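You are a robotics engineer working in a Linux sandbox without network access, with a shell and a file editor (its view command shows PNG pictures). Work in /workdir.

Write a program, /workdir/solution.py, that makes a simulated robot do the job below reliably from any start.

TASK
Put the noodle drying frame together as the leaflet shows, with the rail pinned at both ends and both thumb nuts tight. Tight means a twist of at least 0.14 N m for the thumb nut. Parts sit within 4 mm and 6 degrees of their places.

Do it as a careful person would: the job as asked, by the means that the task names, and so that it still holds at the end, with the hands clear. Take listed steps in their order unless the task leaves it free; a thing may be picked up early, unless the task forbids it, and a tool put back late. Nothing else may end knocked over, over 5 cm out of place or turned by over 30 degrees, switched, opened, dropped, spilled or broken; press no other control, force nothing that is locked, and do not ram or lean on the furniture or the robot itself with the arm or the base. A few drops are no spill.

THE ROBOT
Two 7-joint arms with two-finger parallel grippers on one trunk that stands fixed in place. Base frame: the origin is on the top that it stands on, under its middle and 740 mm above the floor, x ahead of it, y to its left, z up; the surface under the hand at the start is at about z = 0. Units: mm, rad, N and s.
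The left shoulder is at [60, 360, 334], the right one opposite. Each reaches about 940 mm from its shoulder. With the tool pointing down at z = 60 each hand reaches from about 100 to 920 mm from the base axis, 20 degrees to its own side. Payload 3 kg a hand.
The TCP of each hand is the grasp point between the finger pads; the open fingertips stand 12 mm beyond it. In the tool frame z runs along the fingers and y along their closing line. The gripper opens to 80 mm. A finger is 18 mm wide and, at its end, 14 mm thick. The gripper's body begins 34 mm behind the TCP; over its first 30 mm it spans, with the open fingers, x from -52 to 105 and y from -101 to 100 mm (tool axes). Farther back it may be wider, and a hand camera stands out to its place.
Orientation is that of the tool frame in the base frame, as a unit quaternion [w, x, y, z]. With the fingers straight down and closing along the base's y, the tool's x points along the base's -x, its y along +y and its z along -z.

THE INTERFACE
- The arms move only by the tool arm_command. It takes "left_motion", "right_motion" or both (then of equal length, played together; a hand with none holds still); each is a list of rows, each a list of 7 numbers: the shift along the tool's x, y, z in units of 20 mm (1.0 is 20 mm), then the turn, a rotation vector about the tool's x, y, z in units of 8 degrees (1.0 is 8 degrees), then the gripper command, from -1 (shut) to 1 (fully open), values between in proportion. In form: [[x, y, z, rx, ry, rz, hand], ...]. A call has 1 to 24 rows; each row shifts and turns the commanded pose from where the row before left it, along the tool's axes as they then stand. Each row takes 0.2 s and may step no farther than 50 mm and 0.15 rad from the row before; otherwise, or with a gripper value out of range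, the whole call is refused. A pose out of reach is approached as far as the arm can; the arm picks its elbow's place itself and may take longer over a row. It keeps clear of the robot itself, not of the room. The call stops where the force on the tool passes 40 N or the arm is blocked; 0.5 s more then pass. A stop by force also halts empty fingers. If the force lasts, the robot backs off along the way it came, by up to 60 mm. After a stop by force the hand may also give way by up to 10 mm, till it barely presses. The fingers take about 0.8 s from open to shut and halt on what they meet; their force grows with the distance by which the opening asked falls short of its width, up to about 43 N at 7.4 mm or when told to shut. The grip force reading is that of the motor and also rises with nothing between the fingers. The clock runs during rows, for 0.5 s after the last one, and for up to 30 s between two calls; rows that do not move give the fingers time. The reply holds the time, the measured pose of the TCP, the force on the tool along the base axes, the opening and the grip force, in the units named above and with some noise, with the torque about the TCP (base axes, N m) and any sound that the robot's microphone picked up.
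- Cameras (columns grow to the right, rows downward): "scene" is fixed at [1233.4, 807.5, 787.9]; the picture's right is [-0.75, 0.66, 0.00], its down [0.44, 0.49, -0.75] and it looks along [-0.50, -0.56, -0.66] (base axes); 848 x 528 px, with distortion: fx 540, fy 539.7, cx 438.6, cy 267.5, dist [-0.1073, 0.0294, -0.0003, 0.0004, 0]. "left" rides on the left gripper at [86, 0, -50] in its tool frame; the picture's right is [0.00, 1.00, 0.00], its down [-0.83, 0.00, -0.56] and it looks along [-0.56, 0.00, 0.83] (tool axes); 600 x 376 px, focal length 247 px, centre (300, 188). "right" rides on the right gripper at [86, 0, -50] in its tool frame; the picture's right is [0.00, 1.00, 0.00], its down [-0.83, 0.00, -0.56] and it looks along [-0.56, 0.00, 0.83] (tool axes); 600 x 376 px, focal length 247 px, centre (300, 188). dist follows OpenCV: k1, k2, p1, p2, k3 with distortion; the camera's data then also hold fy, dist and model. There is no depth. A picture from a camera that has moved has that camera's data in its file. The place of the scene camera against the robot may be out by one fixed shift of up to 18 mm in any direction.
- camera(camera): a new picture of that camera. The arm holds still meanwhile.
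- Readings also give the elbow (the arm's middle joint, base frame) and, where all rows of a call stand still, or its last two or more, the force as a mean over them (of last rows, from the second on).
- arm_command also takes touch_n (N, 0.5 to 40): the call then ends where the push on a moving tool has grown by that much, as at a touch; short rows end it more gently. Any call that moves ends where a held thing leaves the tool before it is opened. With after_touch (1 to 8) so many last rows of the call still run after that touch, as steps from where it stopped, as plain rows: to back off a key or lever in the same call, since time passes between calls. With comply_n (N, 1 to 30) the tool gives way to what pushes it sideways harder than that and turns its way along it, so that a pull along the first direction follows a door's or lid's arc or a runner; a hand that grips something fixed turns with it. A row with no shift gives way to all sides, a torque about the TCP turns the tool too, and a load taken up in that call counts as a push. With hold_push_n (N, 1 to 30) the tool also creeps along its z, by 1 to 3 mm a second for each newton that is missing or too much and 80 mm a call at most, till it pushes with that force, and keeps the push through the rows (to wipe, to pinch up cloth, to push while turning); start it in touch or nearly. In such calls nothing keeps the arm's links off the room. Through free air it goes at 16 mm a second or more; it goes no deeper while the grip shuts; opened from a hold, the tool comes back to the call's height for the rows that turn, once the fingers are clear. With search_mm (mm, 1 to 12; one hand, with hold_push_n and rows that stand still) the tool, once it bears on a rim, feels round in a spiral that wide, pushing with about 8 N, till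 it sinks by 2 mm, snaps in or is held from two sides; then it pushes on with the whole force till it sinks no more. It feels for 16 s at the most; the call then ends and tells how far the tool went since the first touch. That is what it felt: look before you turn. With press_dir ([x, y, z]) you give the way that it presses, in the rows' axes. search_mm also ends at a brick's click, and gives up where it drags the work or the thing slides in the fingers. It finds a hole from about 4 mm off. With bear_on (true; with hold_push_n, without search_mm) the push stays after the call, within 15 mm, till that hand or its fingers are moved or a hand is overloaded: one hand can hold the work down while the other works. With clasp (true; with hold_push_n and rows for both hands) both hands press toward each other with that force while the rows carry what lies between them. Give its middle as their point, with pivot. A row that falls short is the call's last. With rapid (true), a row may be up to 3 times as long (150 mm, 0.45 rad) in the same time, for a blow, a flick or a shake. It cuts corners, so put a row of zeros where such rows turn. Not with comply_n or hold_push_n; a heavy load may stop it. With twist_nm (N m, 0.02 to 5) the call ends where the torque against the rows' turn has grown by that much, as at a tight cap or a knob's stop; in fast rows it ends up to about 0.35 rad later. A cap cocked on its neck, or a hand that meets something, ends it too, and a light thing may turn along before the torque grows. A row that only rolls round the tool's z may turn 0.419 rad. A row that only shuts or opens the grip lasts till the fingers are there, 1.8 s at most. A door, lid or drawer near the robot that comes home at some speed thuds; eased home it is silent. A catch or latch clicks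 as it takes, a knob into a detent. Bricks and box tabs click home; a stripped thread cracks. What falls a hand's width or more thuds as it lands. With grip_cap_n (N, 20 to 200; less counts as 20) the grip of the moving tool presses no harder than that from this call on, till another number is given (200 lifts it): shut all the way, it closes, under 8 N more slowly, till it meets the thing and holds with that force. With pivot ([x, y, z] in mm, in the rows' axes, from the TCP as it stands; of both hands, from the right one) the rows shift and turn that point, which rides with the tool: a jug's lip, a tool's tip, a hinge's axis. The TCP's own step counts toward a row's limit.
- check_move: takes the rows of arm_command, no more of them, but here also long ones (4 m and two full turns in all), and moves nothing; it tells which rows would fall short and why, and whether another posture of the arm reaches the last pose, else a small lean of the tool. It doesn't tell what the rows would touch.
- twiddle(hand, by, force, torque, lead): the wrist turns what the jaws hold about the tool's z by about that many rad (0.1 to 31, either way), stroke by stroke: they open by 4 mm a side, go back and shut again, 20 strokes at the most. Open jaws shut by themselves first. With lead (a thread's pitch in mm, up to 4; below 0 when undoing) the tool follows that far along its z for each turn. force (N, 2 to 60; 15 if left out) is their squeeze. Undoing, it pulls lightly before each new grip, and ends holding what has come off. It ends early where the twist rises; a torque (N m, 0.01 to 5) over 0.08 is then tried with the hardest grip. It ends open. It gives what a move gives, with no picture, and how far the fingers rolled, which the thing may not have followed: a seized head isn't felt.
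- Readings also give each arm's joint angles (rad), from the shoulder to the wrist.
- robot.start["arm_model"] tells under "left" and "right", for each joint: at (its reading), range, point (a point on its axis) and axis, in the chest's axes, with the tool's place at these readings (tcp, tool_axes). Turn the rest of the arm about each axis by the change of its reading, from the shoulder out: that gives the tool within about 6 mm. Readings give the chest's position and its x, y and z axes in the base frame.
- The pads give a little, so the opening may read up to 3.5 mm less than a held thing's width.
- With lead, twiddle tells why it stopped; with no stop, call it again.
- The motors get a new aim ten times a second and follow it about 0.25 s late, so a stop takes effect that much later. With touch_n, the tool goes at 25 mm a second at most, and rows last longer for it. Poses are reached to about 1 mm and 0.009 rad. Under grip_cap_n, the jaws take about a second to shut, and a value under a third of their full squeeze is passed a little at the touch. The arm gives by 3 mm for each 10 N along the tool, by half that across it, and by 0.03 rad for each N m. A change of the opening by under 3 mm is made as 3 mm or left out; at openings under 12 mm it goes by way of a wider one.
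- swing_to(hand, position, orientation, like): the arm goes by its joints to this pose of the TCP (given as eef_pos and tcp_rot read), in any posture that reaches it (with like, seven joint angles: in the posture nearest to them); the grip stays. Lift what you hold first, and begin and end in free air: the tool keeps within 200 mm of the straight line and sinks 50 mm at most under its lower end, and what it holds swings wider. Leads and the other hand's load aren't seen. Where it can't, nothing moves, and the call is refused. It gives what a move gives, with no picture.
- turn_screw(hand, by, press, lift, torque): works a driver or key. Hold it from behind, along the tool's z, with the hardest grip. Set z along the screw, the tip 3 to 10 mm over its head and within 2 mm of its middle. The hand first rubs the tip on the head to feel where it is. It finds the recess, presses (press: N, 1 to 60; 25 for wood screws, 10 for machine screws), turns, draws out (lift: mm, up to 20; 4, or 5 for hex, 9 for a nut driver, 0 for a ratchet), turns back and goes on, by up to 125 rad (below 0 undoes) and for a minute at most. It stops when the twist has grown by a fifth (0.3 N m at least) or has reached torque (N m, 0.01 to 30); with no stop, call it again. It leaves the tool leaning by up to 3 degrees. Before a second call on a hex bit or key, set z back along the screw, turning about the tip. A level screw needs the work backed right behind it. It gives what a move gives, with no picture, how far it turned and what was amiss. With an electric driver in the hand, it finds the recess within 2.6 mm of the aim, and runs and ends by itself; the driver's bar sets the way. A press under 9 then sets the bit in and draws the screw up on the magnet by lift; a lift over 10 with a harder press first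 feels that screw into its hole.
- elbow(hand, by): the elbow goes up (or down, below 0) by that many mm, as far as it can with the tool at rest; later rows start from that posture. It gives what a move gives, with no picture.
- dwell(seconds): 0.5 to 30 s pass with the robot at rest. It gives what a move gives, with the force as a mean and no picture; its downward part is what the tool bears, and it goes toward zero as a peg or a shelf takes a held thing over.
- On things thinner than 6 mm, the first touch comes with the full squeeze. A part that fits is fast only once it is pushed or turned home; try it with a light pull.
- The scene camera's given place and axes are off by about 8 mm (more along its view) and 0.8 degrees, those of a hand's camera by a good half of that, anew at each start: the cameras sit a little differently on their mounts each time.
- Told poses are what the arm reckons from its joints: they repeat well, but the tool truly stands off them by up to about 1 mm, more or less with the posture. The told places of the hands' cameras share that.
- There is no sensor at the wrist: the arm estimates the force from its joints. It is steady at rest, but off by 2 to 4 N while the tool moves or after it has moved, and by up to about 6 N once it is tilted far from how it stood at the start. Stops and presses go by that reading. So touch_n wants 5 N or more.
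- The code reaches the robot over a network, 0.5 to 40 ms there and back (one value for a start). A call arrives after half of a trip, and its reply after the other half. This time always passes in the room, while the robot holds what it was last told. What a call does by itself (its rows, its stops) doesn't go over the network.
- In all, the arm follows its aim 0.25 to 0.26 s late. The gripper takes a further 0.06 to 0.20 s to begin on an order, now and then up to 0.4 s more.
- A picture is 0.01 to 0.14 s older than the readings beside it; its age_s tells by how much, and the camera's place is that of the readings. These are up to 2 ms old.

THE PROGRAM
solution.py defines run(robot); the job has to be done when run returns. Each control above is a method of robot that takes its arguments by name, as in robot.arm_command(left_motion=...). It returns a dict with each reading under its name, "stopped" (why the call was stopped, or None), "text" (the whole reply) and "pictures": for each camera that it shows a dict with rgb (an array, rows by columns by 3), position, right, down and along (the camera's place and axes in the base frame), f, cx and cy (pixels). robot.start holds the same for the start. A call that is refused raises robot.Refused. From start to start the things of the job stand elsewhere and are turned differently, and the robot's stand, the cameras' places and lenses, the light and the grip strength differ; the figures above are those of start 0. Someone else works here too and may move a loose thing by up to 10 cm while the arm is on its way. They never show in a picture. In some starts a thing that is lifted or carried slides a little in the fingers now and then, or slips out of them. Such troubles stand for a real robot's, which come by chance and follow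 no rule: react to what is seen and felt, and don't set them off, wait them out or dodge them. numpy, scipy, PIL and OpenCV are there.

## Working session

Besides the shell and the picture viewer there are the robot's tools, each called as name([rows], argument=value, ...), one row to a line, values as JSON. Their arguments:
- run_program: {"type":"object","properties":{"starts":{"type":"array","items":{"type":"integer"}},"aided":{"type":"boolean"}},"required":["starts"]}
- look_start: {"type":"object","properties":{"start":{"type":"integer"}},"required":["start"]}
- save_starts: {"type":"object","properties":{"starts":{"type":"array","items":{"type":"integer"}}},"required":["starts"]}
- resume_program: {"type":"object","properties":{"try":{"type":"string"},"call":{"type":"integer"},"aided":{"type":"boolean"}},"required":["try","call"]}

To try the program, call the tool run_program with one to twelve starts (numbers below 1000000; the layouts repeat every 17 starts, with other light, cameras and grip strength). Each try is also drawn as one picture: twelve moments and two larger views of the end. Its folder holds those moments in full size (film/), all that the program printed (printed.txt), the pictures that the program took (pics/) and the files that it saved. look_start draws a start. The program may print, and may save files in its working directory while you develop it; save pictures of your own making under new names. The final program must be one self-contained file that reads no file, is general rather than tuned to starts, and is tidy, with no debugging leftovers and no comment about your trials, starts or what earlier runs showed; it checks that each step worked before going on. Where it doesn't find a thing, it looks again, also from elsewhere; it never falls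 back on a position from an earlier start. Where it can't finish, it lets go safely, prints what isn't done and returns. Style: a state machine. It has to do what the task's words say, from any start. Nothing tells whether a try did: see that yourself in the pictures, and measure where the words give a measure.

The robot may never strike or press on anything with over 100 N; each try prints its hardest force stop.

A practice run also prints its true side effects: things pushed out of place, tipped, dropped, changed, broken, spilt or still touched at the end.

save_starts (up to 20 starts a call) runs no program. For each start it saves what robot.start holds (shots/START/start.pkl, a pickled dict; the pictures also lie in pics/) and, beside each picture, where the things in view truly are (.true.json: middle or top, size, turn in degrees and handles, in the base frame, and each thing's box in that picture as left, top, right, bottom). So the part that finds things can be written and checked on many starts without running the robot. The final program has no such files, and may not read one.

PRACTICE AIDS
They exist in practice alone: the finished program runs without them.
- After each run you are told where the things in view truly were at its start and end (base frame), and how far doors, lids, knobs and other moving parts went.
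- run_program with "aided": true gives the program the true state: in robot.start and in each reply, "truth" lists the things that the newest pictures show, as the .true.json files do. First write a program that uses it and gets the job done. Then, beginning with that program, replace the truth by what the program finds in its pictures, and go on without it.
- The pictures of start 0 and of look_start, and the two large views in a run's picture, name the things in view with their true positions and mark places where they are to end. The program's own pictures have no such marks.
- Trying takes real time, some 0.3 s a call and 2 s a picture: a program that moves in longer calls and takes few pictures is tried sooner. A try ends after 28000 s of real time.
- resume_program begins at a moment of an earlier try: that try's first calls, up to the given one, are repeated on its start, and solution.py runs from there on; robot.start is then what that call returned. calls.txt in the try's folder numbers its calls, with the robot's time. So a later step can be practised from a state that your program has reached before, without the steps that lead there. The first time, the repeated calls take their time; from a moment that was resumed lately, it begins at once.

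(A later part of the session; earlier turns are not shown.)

```bash
cd /workdir && cat src/i_joining.py
```

```text
# ----------------------------------------------------------------------------
# Putting parts into the frame
# ----------------------------------------------------------------------------

# Leeway of the plank on the table and of each part in its place
PLAY = {
    "plank": (1.5, 1.5, 0.7, 0.05, 0.05, 0.4),
    "upright": (0.4, 0.4, 0.4, 1, 1, 1),
    "rail": (1.5, 0.8, 0.5, 1, 0.3, 0.3),
    "pin": (0.5, 0.5, 0.5, 1, 1, 0.1),
    "arm": (0.4, 0.4, 0.4, 1, 1, 1.2),
    "nut": (0.3, 0.3, 1, 0.5, 0.5, 0.1),
    "rod": (2, 1.5, 1, 0.1, 0.4, 0.5),
}

# How far the parts that have more leeway than a fit takes up may have shifted between two looks
SLACK = {"plank": (24, 24, 0, 0, 0, 6), "upright": (0, 0, 0, 1.5, 2, 0), "rail": (5, 0, 0, 0, 0, 0)}

# Heights over the seat at which the part is looked at (hover), starts to go in (depth) and
# stops (end); peek: how far it is held aside at first to show its place; corner: the corner
# that goes in first, leaning by lean degrees, dip deep and aside by lead, before it is slid
# home and set straight
ENTRIES = {
    "upright": handling(hover=41, depth=TENON, end=0, peek=5, corner=(8, 15, -TENON), lean=8, dip=2.2, lead=-1.3),
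    "arm": handling(hover=50, depth=20, end=0, peek=45, corner=(8.5, 10.5, 0), lean=11, dip=1.8, lead=1.3),
    "pin": handling(hover=42, depth=30, end=0, peek=20, corner=None),
    "nut": handling(hover=27, depth=15, end=6, peek=0, corner=None),
    "rod": handling(hover=34, depth=10, end=0, peek=0, corner=None),
}
PIVOTING = (0.7, 0.3, 0.7, 0.25, 1.5, 0.25)                     # leeway of the rail or a pin in the fingers
NUDGES = ((0, 0), (0, 0), (0, -1), (0, 1), (1, 0), (-1, 0))     # aims of one try after another
PITCH = 1.0              # of the studs' thread
TIGHT = 0.22             # N m, the twist that the nuts are tightened with
ASTRAY = 2.3             # how far from its place a part is set right
AWKWARD = 3.5            # cost of a plan that is worth avoiding
RAIL_SHORT = 22.0        # how far short of its place the rail's first stroke ends


class Slot:
    """A place in the frame: on which other place's part it sits, and where."""

    def __init__(self, kind, host, offset):
        self.kind, self.host, self.offset, self.part = kind, host, offset, None
        self.settled = False        # the part needs no more sliding or turning
        self.corrections = 0

    def seat(self):
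        return self.host.part.world() @ self.offset

    def goal(self):
        """Where the part is to be taken: a pin takes the rail along to the middle."""
        return self.seat() @ shift(-self.host.error()[0] if self.kind == "pin" else 0, 0, 0)

    def fill(self, part, offset=pose()):
        self.part = part
        part.attach(self.host.part, self.offset @ offset)

    def error(self):
        """How far the part stands from its place."""
        return (inverse(self.offset) @ self.part.local)[:3, 3]


def frame_slots(plank):
    """The places in the leaflet's order."""
    base = SimpleNamespace(part=plank)
    uprights = [Slot("upright", base, shift(side * POST_X, 0, PLANK_TOP)) for side in both(1)]
    rail = Slot("rail", base, shift(0, 0, PLANK_TOP + WINDOW))
    height = PLANK_TOP + SHOULDER + NOTCH_FLOOR + ROD_RADIUS
    return (uprights + [rail] + [Slot("pin", rail, shift(side * PIN_X, 0, 8)) for side in both(1)]
            + [Slot("arm", host, shift(0, 0, SHOULDER)) for host in uprights]
            + [Slot("nut", host, shift(0, 0, SHOULDER + ARM_TOP)) for host in uprights]
            + [Slot("rod", base, shift(0, y, height)) for y in NOTCHES])


def with_riders(place, part):
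    return [part] + [other for other in place.parts if other.rides_on(part)]


def measure_frame(place, views, hand=None, wider=None):
    """Fits the frame as far as it is built, and what the hand holds, to the views."""
    plank, frame = place.plank, with_riders(place, place.plank)
    for part in frame:
        if part.kind in ("rail", "rod"):
            part.anchor = part.anchor @ shift((inverse(part.anchor) @ part.local)[0, 3], 0, 0)
    free = {part: PLAY[part.kind] for part in frame}
    if hand and hand.load:
        free[hand.load] = IN_HAND
    free.update(wider or {})
    parts = list(free)
    free.update({v.tools[v.mount.parent]: (1, 1, 1, 0.15, 0.15, 0.15) for v in views
                 if v.mount.parent and not (hand and v.mount is hand.mount)})
    plank.local = levelled(plank.local)

    def poses():
        return {node: (node.local, node.anchor) for node in free}

    def restore(saved):
        for node in free:
            node.local, node.anchor = saved[node]

    before = poses()
    result = fit(views, parts, free, place.parts)
    for part in (part for part in frame if part.kind in SLACK):
        group, fitted, enough = with_riders(place, part), poses(), 0.95 if part.kind == "rail" else 0.82
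        if result.under(enough, part) or result.under(enough, *group):
            search(views, part, place.parts, SLACK[part.kind])
            if np.allclose(part.local, fitted[part][0]):
                continue
            if part.kind == "rail":
                part.anchor = part.local
            second = fit(views, parts, free, place.parts)
            if second.amount(*parts) > result.amount(*parts) + 1 + 0.04 * result.expected(*group):
                print('SHIFTED',part.kind,six(fitted[part][0]),six(part.local),round(result.amount(*parts)),round(second.amount(*parts)),file=LOG)
                result = second
            else:
                restore(fitted)
    if result.under(0.5, *frame):
        print('LOST FRAME',shares(result),file=LOG)
        restore(before)
        raise Trouble("the frame is not where it was")
    return result


def entry_paths(kind):
    """The ways in, as poses of the part relative to its seat: from where it is looked
    at, over the rim, and on till it sits."""
    e, paths = ENTRIES[kind], []
    for sx, sy in itertools.product(both(1), both(1)) if e.corner else ((1, 1), (-1, 1)):
        start = [shift(-sx * e.peek, 0, e.hover), shift(0, 0, e.hover)]
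        if not e.corner:
            paths.append(start + [shift(0, 0, e.depth + rise) for rise in (3, -4, -7)] + [shift(0, 0, e.end)])
            continue

        def leaning(share, aside, height):
            lean = pose(spin(np.radians(e.lean * share) * np.array([-sy, sx, 0])))
            return shift(sx * aside, sy * aside, e.depth + height) @ about(np.multiply(e.corner, (sx, sy, 1)), lean)

        home = -np.sign(e.lead)
        paths.append(start + [leaning(1, e.lead, 4), leaning(1, e.lead, -e.dip), leaning(1, home * 1.3, -e.dip),
                              leaning(0.5, home * 1.3, -e.dip - 1), leaning(0, home * 1.2, -e.dip - 3),
                              leaning(0, home, -e.dip - 7), shift(sx * home * 0.7, sy * home * 0.7, 0)])
    return paths


def paths_to(slot):
    if slot.kind == "rail":
        stroke = np.linspace(-RAIL_END - POST_X - 45, -RAIL_SHORT, 8)
        return [[slot.seat() @ S @ shift(x, 0, 0) for x in stroke] for S in END_FOR_END]
    return [[slot.goal() @ T for T in path] for path in entry_paths(slot.kind)]


def foresee(place, kind):
    """The workplace as it will be when a kind of part is due, and that kind's slots."""
    future, slots = copy.copy(place), frame_slots(place.plank)
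    earlier = list(itertools.takewhile(lambda slot: slot.kind != kind, slots))
    for slot in earlier:
        slot.fill(Part(slot.kind, pose()))
    future.parts = [p for p in place.parts if all(p.kind != s.kind for s in earlier)] + [s.part for s in earlier]
    return future, [slot for slot in slots if slot.kind == kind]


def pairings(place, slots):
    """Shares loose parts out among slots: (part, slot, plan), without a plan where it is out of reach."""
    parts = place.loose(slots[0].kind)
    plans = [[plan_pick(place, part, paths_to(slot)) for slot in slots] for part in parts]
    costs = np.reshape([[plan.cost if plan else 30.0 for plan in row] for row in plans], (len(parts), len(slots)))
    return [(parts[i], slots[j], plans[i][j]) for i, j in zip(*linear_sum_assignment(costs))]


def plan_clearing(place, parts):
    """A way to move aside another part that lies close to these."""
    wanted = Boxes.joined([part.shape.hull.moved(part.local) for part in parts])
    gaps = {part: part.shape.hull.moved(part.local).gaps(wanted, 60).min()
            for part in place.loose() if part not in parts and part.kind != "block"}
    for part in sorted((part for part in gaps if gaps[part] < 60), key=gaps.get):
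        future, slots = foresee(place, part.kind)
        plan = plan_relay(place, part, [path for slot in slots[:2] for path in paths_to(slot)], future)
        if plan:
            return plan
    return None


def plan_fetching(place, fetched):
    """A way to move out, before the frame is in the way, a part that would be hard to reach."""
    for kind in ("nut", "pin", "arm", "rail"):
        future, slots = foresee(place, kind)
        for part, slot, direct in pairings(future, slots):
            h, cost = HANDLING[kind], direct.cost if direct else np.inf
            hemmed_in = kind == "nut" and part.shape.hull.moved(part.local).gaps(place.site(), 130).min() < 130
            if part in fetched or (cost < AWKWARD and not hemmed_in):
                continue
            plan = plan_relay(place, part, paths_to(slot), future, max(cost - 1, AWKWARD - 1))
            if not plan and not any(pick_options(future, part, h.grips + h.reaching)):
                plan = plan_clearing(place, [part])
            if plan:
                return plan
    return None


def plan_step(place, slots):
    """The way to fill one of the slots, the harder of two first, else to make that possible."""
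    kind = slots[0].kind
    for first in range(0, len(slots), 2):
        ready = [(plan, slot) for _, slot, plan in pairings(place, slots[first:first + 2]) if plan]
        if ready:
            return (min if len(slots) > 2 else max)(ready, key=lambda pair: pair[0].cost)
    for slot, part in itertools.product(slots, place.loose(kind)):
        plan = plan_relay(place, part, paths_to(slot))
        if plan:
            return plan, None
    plan = plan_clearing(place, place.loose(kind))
    if not plan:
        raise Trouble(f"no {kind} can be taken to its place")
    return plan, None


def lower_into(place, hand, slot):
    """Brings the held part to its slot and sets it in from above. The other hand watches
    a pin, whose head hides its tip from the hand's own camera, and any second try."""
    part, entry = hand.load, ENTRIES[slot.kind]
    path = entry_paths(slot.kind)[bring(place, hand, paths_to(slot))]
    foot = part.shape.edges[:, 2].min()

    def tools(poses, aside=pose()):
        return [slot.goal() @ T @ aside @ inverse(part.local) for T in poses]

    def height():
        return (inverse(slot.seat()) @ hand.pose @ part.local)[2, 3]

    for attempt, nudge in enumerate(NUDGES):
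        if (attempt or slot.kind == "pin") and place.other(hand).parked:
            spots = np.array([carry(slot.goal() @ T, foot * Z) for T in (path[0], path[2])])
            place.watch(hand, spots, tools(path) + [tools(path)[-1] @ shift(0, 0, -RETREAT)])
        views = place.close_views()
        if not check_grip(place, hand, views):
            raise Trouble(f"the {part.kind} does not sit in the fingers as it should")
        result = measure_frame(place, views, hand, {part: PIVOTING} if slot.kind == "pin" else None)
        if result.under(0.6, *with_riders(place, slot.host.part)):
            raise Trouble(f"the place of the {part.kind} is not where it should be")
        off_centre = (inverse(slot.goal()) @ slot.seat())[0, 3]
        aside = shift(*nudge, 0) @ about(10 * Z, pose(spin(-off_centre / (SHANK + 10) * Y)))
        print('  aim inhand',six(part.local),'host',six(slot.host.part.local),file=LOG)
        hand.glide(*tools(path[1:3], aside), step=10, rest=1)
        print('  over',(inverse(slot.seat()) @ hand.pose @ part.local)[:3,3].round(1),hand.force,file=LOG)
        stopped = hand.glide(*tools(path[3:-2], aside), *tools(path[-2:-1]), step=1.6, touch_n=12)
        print('entered',slot.kind,bool(stopped),(inverse(slot.seat()) @ hand.pose @ part.local)[:3,3].round(1),hand.force,file=LOG)
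        if not stopped and height() < path[-2][2, 3] + 1.5:
            hand.glide(shift(0, 0, -0.8) @ tools(path)[-1], step=4, touch_n=10)
            print('home',(inverse(slot.seat()) @ hand.pose @ part.local)[:3,3].round(1),hand.force,file=LOG)
            if height() < entry.end + 2.5:
                return
        hand.glide(shift(0, 0, entry.hover - height()) @ hand.aim, tools(path)[0], step=8)
    raise Trouble(f"the {slot.kind} does not go in")


def leave_in(place, hand, slot, part, height=0.0):
    """Lets go of a part that is in its slot, so high over the seat, and checks that it sits there."""
    if slot.kind == "pin":
        slot.host.fill(slot.host.part)
    slot.fill(part, shift(0, 0, height))
    slot.settled = slot.kind != "nut"
    let_go(hand, 5 if slot.kind == "rod" else 10)
    hand.open()
    views = place.close_views() + [place.picture("scene")]
    result = measure_frame(place, views, hand, {part: np.add(PLAY[part.kind], (0, 0, 2, 0, 0, 0))})
    print('seated',part.kind,six(inverse(slot.offset)@part.local),'host',six(slot.host.part.local),file=LOG)
    if result.under(0.5, part) or length(slot.error() - height * Z) > 4.5:
        raise Trouble(f"the {part.kind} does not sit in its place")


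def reach_for(place, slot):
    """Takes a hand to over a part that is in the frame, from where it can take it to its goal."""
    part, plans = slot.part, []
    for plan in pick_options(place, part, HANDLING[slot.kind].seated):
        end = slot.goal() @ plan.grip
        route = [part.world() @ plan.grip, end, end @ shift(0, 0, -RETREAT)]
        plan.cost += best_route(plan.hand, [route], plan.opening, place.obstacles([part]), plan.joints)[0]
        plans += [plan] if np.isfinite(plan.cost) else []
    if not plans:
        raise NoRoom(f"no hand can get at the {slot.kind} in the frame")
    plan = min(plans, key=lambda plan: plan.cost)
    approach(place, plan)
    if measure_frame(place, [place.picture(plan.hand.name), place.picture("scene")], plan.hand).under(0.5, part):
        raise Trouble(f"the {slot.kind} is not where it was")
    print('REACH',slot.kind,plan.hand.name,round(plan.cost,2),slot.error(),six(plan.grip),file=LOG)
    return plan


def set_right(place, slot):
    """Takes hold of a part that is in the frame, and slides it to its place."""
    plan = reach_for(place, slot)
    take_hold(plan)
    plan.hand.glide(slot.goal() @ inverse(slot.part.world()) @ plan.hand.aim, step=4, touch_n=20, rest=1)
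    leave_in(place, plan.hand, slot, slot.part)


def tighten(place, slot):
    """Turns a nut that is on its stud down till the twist has twice risen to what is asked."""
    plan, nut, stops = reach_for(place, slot), slot.part, 0
    hand = plan.hand
    descend(plan)
    for _ in range(10):
        reply = hand.call("twiddle", hand=hand.name, by=4 * np.pi, lead=PITCH, torque=TIGHT)
        hand.aim, hand.opening = hand.pose, hand.gap
        if hand.gap < plan.width - 5:
            raise Trouble("the fingers have lost the nut")
        rolled = reply.get("fingers rolled", 0.0)
        slot.fill(nut, shift(0, 0, max(0, slot.error()[2] - PITCH * rolled / (2 * np.pi))))
        measure_frame(place, [place.picture(hand.name)], hand)
        print('  screwed',rolled,slot.error(),[t[1] for t in truths(place.robot,'nut')],file=LOG)
        stops = stops + 1 if "twist" in (reply["stopped"] or "") and (not stops or rolled < 1) else 0
        if stops >= 2 and slot.error()[2] < 1.5:
            slot.settled = True
            hand.glide(shift(0, 0, RETREAT) @ hand.aim, step=12)
            return
        upright = aligned(hand.aim[:3, 2], -Z) @ hand.aim
        hand.glide(pose(upright[:3, :3], (nut.world() @ plan.grip)[:3, 3]), step=3, rest=1)
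    raise Trouble("the nut does not get tight")


def thread_rail(place, hand, slot):
    """Slides the held rail through both windows while the other hand watches from the far end."""
    part, watcher = hand.load, place.other(hand)
    way = END_FOR_END[bring(place, hand, paths_to(slot))]
    line = slot.seat() @ way
    place.unseen = part.shape.hull.moved(line)
    place.aim_camera(watcher, line[:3, 3], [slanted(heading(-line[:3, 0]) + aside, slant)
                                            for aside in (-55, -35, 35, 55) for slant in (75, 60)], 300)
    place.unseen = Boxes()

    def rail_at(x=None):
        """The point of the rail's axis that is so far along its place, else its tip."""
        rail = inverse(slot.seat() @ way) @ hand.pose @ part.local
        return carry(rail, (RAIL_END if x is None else x - rail[0, 3]) * X)

    def look():
        views = place.close_views() + [place.picture("scene")]
        check_grip(place, hand, views)
        measure_frame(place, views, hand, {part: PIVOTING})
        part.anchor = part.local
        print('  look tip',rail_at(),'w1',rail_at(-POST_X)[1:],'inhand',six(part.local),'plank',six(place.plank.local),file=LOG)

    def move_tip(*tip):
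        """Once the rail is well through the first window, it is steered about that."""
        bearing = np.r_[-POST_X, np.clip(rail_at(-POST_X)[1:], -2, 2)]
        rail = shift(tip) @ aligned(X, tip - bearing if tip[0] > 0 else X) @ shift(-RAIL_END, 0, 0)
        return hand.glide(slot.seat() @ way @ rail @ inverse(part.local), step=8, rest=1)

    def slides_to(*tip):
        """Moves the tip on; tells whether the frame stayed where it was."""
        before = place.plank.local
        stopped = move_tip(*tip)
        look()
        return not stopped and length((place.plank.local - before)[:2, 3]) < 2.5

    def passes(face):
        for aside in NUDGES:
            aim = np.array(aside) * 1.5
            for _ in range(3):
                slides_to(face - 20, *aim)
                slides_to(face - 6, *aim)
                if length(rail_at()[1:] - aim) < 1.1:
                    break
            if slides_to(face + 11, *aim):
                return True
        return False

    try:
        look()
        if not (passes(-POST_X - 8) and all(slides_to(x, 0, 0) or slides_to(x + 5, 0, 0) for x in (-70, -20, 35))
                and passes(POST_X - 8)):
            raise Trouble("the rail does not go through the windows")
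    except Trouble:
        move_tip(-POST_X - 45, 0, 0)
        raise
    move_tip(RAIL_END - RAIL_SHORT, 0, 0)
    slot.fill(part, way @ shift(-RAIL_SHORT, 0, 0) @ way)
    slot.settled = False
    let_go(hand, 14)


# ----------------------------------------------------------------------------
# Checking the frame
# ----------------------------------------------------------------------------

def look_at_frame(place):
    """Pictures of the frame from over both of its ends and from the scene camera."""
    frame, views = place.plank.local, []
    for side in both(1):
        outward = side * frame[:3, 0]
        directions = [slanted(heading(-outward) + aside, slant) for aside in (-40, 0, 40) for slant in (25, 40)]
        for hand in sorted(place.hands.values(), key=lambda h: (h.parked, -h.side * outward[1])):
            with contextlib.suppress(NoRoom):
                place.park(place.other(hand))
                views.append(place.view_of(hand, carry(frame, (side * 40, 0, 170)), directions, 300))
                break
    return views + [place.picture("scene")]


def locate_frame(place, views):
    """Finds the plank, with all that is on it, also where it has been moved."""
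    plank, before, frame = place.plank, place.plank.local, with_riders(place, place.plank)

    def share():
        return fit(views, frame, {plank: FLAT}, place.parts).share(*frame)

    trials = [(share(), plank.local)]
    if trials[0][0] < 0.7:
        others = [part for part in place.parts if part not in frame]
        seen = [T for view in views for _, T in guesses(view, plank.shape, pose(), around(before, 150), others, 2)]
        for T in [before] + seen:
            plank.local = T if T[:3, 0] @ before[:3, 0] > 0 else T @ turn(Z, 180)
            search(views, plank, place.parts, (30, 30, 0, 0, 0, 5))
            trials.append((share(), plank.local))
        print('LOCATE',six(before),[(round(t[0],2),six(t[1])[[0,1,5]].tolist()) for t in trials],file=LOG)
    score, plank.local = max(trials, key=lambda trial: trial[0])
    if score < 0.5:
        plank.local = before
        raise Trouble("the plank is not in view")


def inspect_frame(place, slots):
    """Measures the frame afresh. Empties the slots that have lost their parts, and fills
    those in which a missing part turns out to be."""
    height = max(corners(p.shape.hull.moved(p.world()))[..., 2].max() for p in with_riders(place, place.plank))
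    place.unseen = Boxes.joined([slab(50), Boxes.spanning((both(210), both(160), (0, height))).moved(place.plank.local)])
    views = look_at_frame(place)
    place.unseen = Boxes()
    locate_frame(place, views)
    for slot in slots:
        if slot.part and slot.kind in ("rod", "rail"):
            search(views, slot.part, place.parts, (45, 0, 0, 0, 0, 0))
    result = measure_frame(place, views)
    place.check_loose(views)
    for slot in reversed(slots):
        if slot.part and len(with_riders(place, slot.part)) == 1:
            colour, shown = colour_fit(views, slot.part, place.parts)
            print('  inspect',slot.kind,six(inverse(slot.offset)@slot.part.local),round(result.share(slot.part),2),round(result.amount(slot.part)),np.round([colour,shown],2),file=LOG)
            if shown > 0.3 and np.sqrt(colour * result.share(slot.part)) < 0.5:
                place.forget(slot.part)
                slot.part = None
    for slot in slots:
        if not slot.part and slot.host.part and place.missing(slot.kind):
            part = Part(slot.kind, slot.offset, slot.host.part)
            search(views, part, place.parts, (45 * (slot.kind in ("rod", "rail")), 0, 7 * (slot.kind == "nut"), 0, 0, 0))
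            if merit(views, part, place.parts, PLAY[slot.kind]) > 0.75:
                print('FOUND IN SLOT',slot.kind,file=LOG)
                slot.fill(part, inverse(slot.offset) @ part.local)
                slot.settled = slot.kind != "nut"
                place.parts.append(part)
```

```bash
cd /workdir && cat src/j_job.py xj.py harness.py sm.sh ll.sh
```

```text
# ----------------------------------------------------------------------------
# The job as a state machine: each state does one step and returns the next state
# ----------------------------------------------------------------------------

class Job:
    PATIENCE = 8        # troubles in a row after which the job is given up
    STEPS = 400         # and states in all

    def __init__(self, robot):
        self.robot, self.place = robot, Workplace(robot)
        self.slots, self.slot, self.plan = [], None, None
        self.troubles, self.fetched = 0, []
        self.inspected = False

    def run(self, state):
        for _ in range(self.STEPS):
            try:
                print('STATE',state.__name__,file=LOG)
                state = state()
            except (Trouble, self.robot.Refused) as trouble:
                print(f"Trouble: {trouble}.")
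                print('TROUBLE',trouble,file=LOG)
                self.troubles += 1
                state = self.recover if self.troubles <= self.PATIENCE else None
            if not state:
                break
        self.finish()

    def holder(self):
        return next((hand for hand in self.place.hands.values() if hand.load), None)

    def survey(self):
        self.place.survey(self.troubles)
        self.slots, self.troubles = frame_slots(self.place.plank), 0
        return self.choose

    def choose(self):
        """Decides what is to be done next."""
        place, empty = self.place, [slot for slot in self.slots if not slot.part]
        if self.holder():
            return self.join if self.slot in empty and self.troubles < 2 else self.put_aside
        if place.last_seen is not None or any(place.missing(slot.kind) for slot in empty):
            place.seek()
        self.slot = next((slot for slot in self.slots if slot.part and not slot.settled), None)
        if self.slot:
            return self.settle
        if not empty:
            return None if self.inspected else self.inspect
        self.plan = empty == self.slots and len(self.fetched) < 10 and plan_fetching(place, self.fetched)
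        if not self.plan:
            self.plan, self.slot = plan_step(place, [slot for slot in empty if slot.kind == empty[0].kind])
        print('PLAN',self.plan.part.kind,self.plan.hand.name,round(self.plan.cost,2),self.plan.part.local[:3,3],six(self.plan.grip),self.plan.rest is not None and self.plan.rest[:3,3],'cpu',round(_time.process_time(),1),file=LOG)
        return self.pick

    def pick(self):
        pick_up(self.place, self.plan)
        return self.join if self.slot else self.relay

    def relay(self):
        self.fetched.append(self.plan.part)
        set_down(self.place, self.holder(), [self.plan.rest])
        return self.choose

    def put_aside(self):
        put_aside(self.place, self.holder())
        return self.choose

    def join(self):
        place, hand, slot = self.place, self.holder(), self.slot
        self.inspected = False
        place.park(place.other(hand))
        check_grip(place, hand, [place.picture(hand.name)])
        if slot.kind == "rail":
            thread_rail(place, hand, slot)
        else:
            lower_into(place, hand, slot)
            leave_in(place, hand, slot, hand.load, ENTRIES[slot.kind].end)
        self.troubles = 0
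        return self.choose

    def settle(self):
        """Tightens a nut, or slides another part to its place."""
        self.inspected = False
        if self.slot.kind == "nut":
            tighten(self.place, self.slot)
        else:
            self.slot.settled = True
            set_right(self.place, self.slot)
        self.troubles = 0
        return self.choose

    def recover(self):
        """Gives up what has slipped out of the fingers and frees the hands; then all is looked at afresh."""
        place = self.place
        place.unseen = Boxes() if self.slots else place.unseen
        place.read(self.robot.dwell(seconds=1))
        for hand in place.hands.values():
            if hand.load and hand.gap < 3:
                place.forget(hand.load)
                hand.load = None
            elif hand.load:
                hand.held_width = min(hand.held_width, hand.gap + 3)
            elif hand.opening == 0 and hand.gap > 3:
                hand.set_fingers(hand.gap + 8)
            if not hand.load and not hand.parked and self.slots:
                place.back_off(hand)
        return self.inspect if self.slots else self.survey

    def inspect(self):
        """Looks the frame over and marks what has to be set right."""
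        inspect_frame(self.place, self.slots)
        for slot in self.slots:
            if slot.part and length(slot.error()) > ASTRAY and HANDLING[slot.kind].seated and slot.corrections < 3:
                print('ASTRAY',slot.kind,slot.error(),file=LOG)
                slot.settled = False
                slot.corrections += 1
        self.inspected = True
        return self.choose

    def finish(self):
        """Puts down what is still held, clears the hands away and tells how far the job is done."""
        steps = [self.put_aside] if self.holder() else []
        for step in steps + [functools.partial(self.place.park, hand) for hand in self.place.hands.values()]:
            try:
                step()
            except (Trouble, self.robot.Refused) as trouble:
                print(f"Trouble: {trouble}.")
        undone = [slot.kind for slot in self.slots if not (slot.part and slot.settled and length(slot.error()) < 4)]
        if undone or not self.slots:
            print("Not done:", ", ".join(undone) or "all of it")
        else:
            print("The frame is together." if self.inspected else "Not done: the last check of the frame")


def run(robot):
    job = Job(robot)
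    job.run(job.survey)
def judge(robot):
    things={}
    for c in ('left','right','scene'):
        for t in robot.camera(camera=c).get('truth') or []: things[(t['name'],tuple(t['centre']))]=t
    things=list(things.values()); pl=[t for t in things if 'plank' in t['name']]
    if not pl: return
    P=inverse(shift(*pl[0]['centre'][:2],0)@turn(Z,pl[0]['yaw']))
    places={'upright':[(s*116,0,118.5) for s in (-1,1)],'rail':[(0,0,97.5)],'pin':[(s*134,0,101.5) for s in (-1,1)],'arm':[(s*116,0,209) for s in (-1,1)],'nut':[(s*116,0,228) for s in (-1,1)],'rod':[(0,y,216.8) for y in NOTCHES]}
    out=[]
    for k,ps in places.items():
        c=np.array([carry(P,t['centre']) for t in things if t['name'].endswith(k)]).reshape(-1,3)
        out.append(k+' '+' '.join('%.1f'%np.linalg.norm(c-p,axis=1).min() if len(c) else '-' for p in ps))
    log('JUDGE',' | '.join(out),'t',robot.last['time'])
def run(robot):
    robot=Spy(robot)
    try:
        if CK:
            w,ck=resumed(robot); job=Job.__new__(Job); job.place=w; job.slots=slots_of(w); job.slot=job.plan=None; job.troubles=0; job.fetched=[]; job.inspected=False; job.robot=robot; state=job.choose
        else: job=Job(robot); state=job.survey
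        old=Job.choose; seen=[None]
        def choose(self):
            n=sum(s.part is not None for s in self.slots)
            if n!=seen[0]:
                if seen[0] is not None or not CK: checkpoint(self.place,'%02d'%n)
                seen[0]=n
            if n>=STOP and n<15 and all(s.settled for s in self.slots if s.part): return None
            return old(self)
        Job.choose=choose
        if CK: state=job.choose
        job.run(state)
        judge(robot)
    finally: flush()
import pickle,time as _time
np.set_printoptions(precision=2,suppress=True,linewidth=200)
LOG=open('log.txt','w',buffering=1)
def log(*a): print(*a,file=LOG)
class Spy:
    def __init__(s,robot): s._r=robot; s.start=robot.start; s.Refused=robot.Refused; s.n=0; s.truth={}; s.time=0; s.last=robot.start; s.note(robot.start)
    def note(s,r):
        if r.get('truth'): s.lasttruth=r['truth']
    def __getattr__(s,k):
        f=getattr(s._r,k)
        def g(**a):
            try: r=f(**a)
            except s.Refused as e:
                log('REFUSED',k,e,np.round(a.get('position',0)),np.round(a.get('like',0),2),s.last.get(a.get('hand','left')+'_joint angles')); raise
            s.n+=1; s.note(r)
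            if k=='camera':
                log(f'#{s.n} camera',a['camera']); s.pic=r['pictures'][a['camera']]
            else:
                s.last=r
                h=a.get('hand') or ('left' if 'left_motion' in a else 'right')
                ex={x:(np.round(y,2).tolist() if isinstance(y,(list,float)) else y) for x,y in a.items() if x not in('hand','position','orientation','like','left_motion','right_motion')}
                if k=='arm_command': ex['rows']=len(a[h+'_motion'])
                if k=='swing_to': ex['dq']=round(float(np.abs(np.array(a['like'])-r[h+'_joint angles']).max()),3)
                log(f"#{s.n} t={r['time']:.1f} {k[:5]} {h[0]} {r[h+'_eef_pos']} F{r[h+'_ft_force']} gap {r[h+'_finger_gap']}",ex,('STOP '+r['stopped'].split('): ')[-1][:34]) if r['stopped'] else '')
                extra=[l for l in r['text'].split('\n') if l and not l.startswith(('left_','right_','time','chest','truth','stopped','left joints allow','right joints allow','stops so far'))]
                if extra: log('    ',' | '.join(extra)[:400])
            return r
        return g
def keep(view,name,**more):
    d=dict(rgb=view.rgb,focal=view.focal,centre=view.centre,dist=view.distortion,mount=view.mount.local,owner=view.mount.parent,tools={k:n.local for k,n in view.tools.items()},bulk=(view.bulk.poses,view.bulk.halves,view.bulk.radii),**more)
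    pickle.dump(d,open(name+'.pkl','wb'))
import base64,zlib
_N=[0]
_oldpic=Workplace.picture
def _pic(self,camera):
    v=_oldpic(self,camera); _N[0]+=1; v.name=f'v{_N[0]:03d}{camera[0]}'; log('   =',v.name); VIEWS.append((v,self)); return v
VIEWS=[]
Workplace.picture=_pic
def dump_state(w):
    idx={id(p):k for k,p in enumerate(w.parts)}
    return dict(parts=[(p.kind,p.local.copy(),idx.get(id(p.parent),p.parent if isinstance(p.parent,str) else None),{k:v for k,v in vars(p).items() if k not in('kind','local','parent','shape')}) for p in w.parts],
        hands={n:dict(mount=h.mount.local,told=h.told_mount,aim=h.aim,opening=h.opening,parked=h.parked,held=h.held_width,load=idx.get(id(h.load))) for n,h in w.hands.items()},scene=w.scene_mount.local,colours=w.table_colours,bare=np.packbits(w.bare_table))
def flush():
    for v,w in VIEWS: keep(v,v.name,state=dump_state(w))
    VIEWS.clear()
_oldcall=Hand.call
def _call(self,control,**a):
    flush(); return _oldcall(self,control,**a)
Hand.call=_call
def checkpoint(w,name,**more):
    r=w.robot; st={k:v for k,v in r.start.items() if k not in('pictures','truth','text')}
    st['pictures']={c:{k:v for k,v in p.items() if k!='rgb'} for c,p in r.start['pictures'].items()}
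    pickle.dump(dict(state=dump_state(w),start=st,call=r.n,last={k:v for k,v in r.last.items() if k not in('pictures','truth','text')},**more),open(f'ck_{name}.pkl','wb')); log('CHECKPOINT',name,'call',r.n,'cpu',round(_time.process_time(),1))
def load_state(w,s):
    w.parts=[Part(k,T) for k,T,_,_ in s['parts']]
    for p,(_,_,par,ex) in zip(w.parts,s['parts']): p.parent=w.parts[par] if isinstance(par,int) else par; vars(p).update(ex)
    for p in w.parts:
        if p.parent is not None and p.anchor is None: p.anchor=p.local if isinstance(p.parent,str) else shift(np.sign(p.local[0,3])*POST_X,0,PLANK_TOP)
    w.plank=next((p for p in w.parts if p.kind=='plank'),None)
    for n,d in s['hands'].items():
        h=w.hands[n]; h.mount.local,h.told_mount,h.aim,h.opening,h.parked=d['mount'],d['told'],d['aim'],d['opening'],d['parked']; h.held_width=d.get('held',0); h.load=None if d['load'] is None else w.parts[d['load']]
    w.scene_mount.local=s['scene']; w.table_colours=s['colours']; w.bare_table=np.unpackbits(s['bare'])[:w.bare_table.size].reshape(w.bare_table.shape)>0; w.unseen=Boxes()
def resumed(robot):
    ck=pickle.loads(zlib.decompress(base64.b64decode(CK))); robot.start=ck['start']; robot.n=ck['call']; robot.last=ck['last']
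    w=Workplace(robot); w.read(ck['last']); load_state(w,ck['state']); _N[0]=ck['call']; return w,ck
def slots_of(w):
    slots=frame_slots(w.plank)
    for s in slots:
        if s.host.part is not None:
            c=[p for p in w.parts if p.kind==s.kind and isinstance(p.parent,Part) and length(p.world()[:3,3]-s.seat()[:3,3])<(30 if s.kind=='rail' else 14)]
            if c and s.kind=='rail' and c[0].local[0,0]<0 and not any(p.parent is c[0] for p in w.parts): c[0].attach(c[0].parent,c[0].local@turn(Z,180))
            s.part=c[0] if c else None; s.settled=bool(c) and length(s.error())<4
    return slots
def truths(robot,*names): return [(t['name'],t['centre'],{k:v for k,v in t.items() if k not in('name','centre','box','size')}) for t in getattr(robot,'lasttruth',[]) if any(n in t['name'] for n in names)]
def six(T): return np.r_[T[:3,3],np.degrees(spin_of(T))].round(2)
_oldread=Workplace.read
TRACK=[]
def _read(self,reply):
    _oldread(self,reply); TRACK.append((getattr(self.robot,'n',0),{n:(h.joints,h.gap) for n,h in self.hands.items()}))
    if 'leant' in reply.get('text','') or reply.get('stopped'):
        for n,h in self.hands.items():
            g=h.arm.link_bulk(h.joints).gaps(self.obstacles(),60)
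            if g.min()<30: log('   near',n,h.joints.tolist(),g.round(0))
Workplace.read=_read
def shares(result):
    parts=list(dict.fromkeys(m.part for m in result.matches)); out={}
    for p in parts:
        if result.expected(p)>3: out.setdefault(p.kind,[]).append('%.2f/%d'%(result.share(p),result.expected(p)))
    return ' '.join(k+' '+','.join(v) for k,v in out.items())
_oldmeasure=measure_frame
def measure_frame(*a,**k):
    r=_oldmeasure(*a,**k); log('  fit',shares(r)); return r
#!/bin/bash
# sm.sh glob : short summary of runs
for d in /workdir/runs/$1; do echo "== $(basename $d) $(grep -c . $d/calls.txt) calls, last ck $(grep CHECKPOINT $d/log.txt | tail -1 | cut -d' ' -f2-)"; grep -e JUDGE $d/log.txt; grep -A12 Traceback $d/printed.txt | tail -4; grep -n -e TROUBLE -e SLID -e LOOSE -e LOCATE -e "LOST FRAME" -e "FRAME MOVED" -e REFUSED -e leant -e "STOP the arm" -e "entered [a-z]* True" -e sound -e thud $d/log.txt | sed -E 's/(left|right) joints allow a turn[^]]*\]( \| )?//; s, +, ,g' | cut -c1-${2:-170} | head -${3:-14}; done
#!/bin/bash
# ll.sh run from to [width]
d=$(ls -d /workdir/runs/*$1 | tail -1)
sed -n "$2,$3p" $d/log.txt | grep -v -e " camera " | sed -E 's/(left|right) joints allow a turn[^]]*\]( \| )?//' | sed -E "s,np.float64,,g; s, +, ,g; s,\[ ,[,g; s,\. ,.0 ,g; s/\{'rows': ([0-9]+)\}/r\1/; s/\{'dq': [0-9.]+\}//; s/, / /g; s/'//g" | grep -v '^ *$' | cut -c1-${4:-200}
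```

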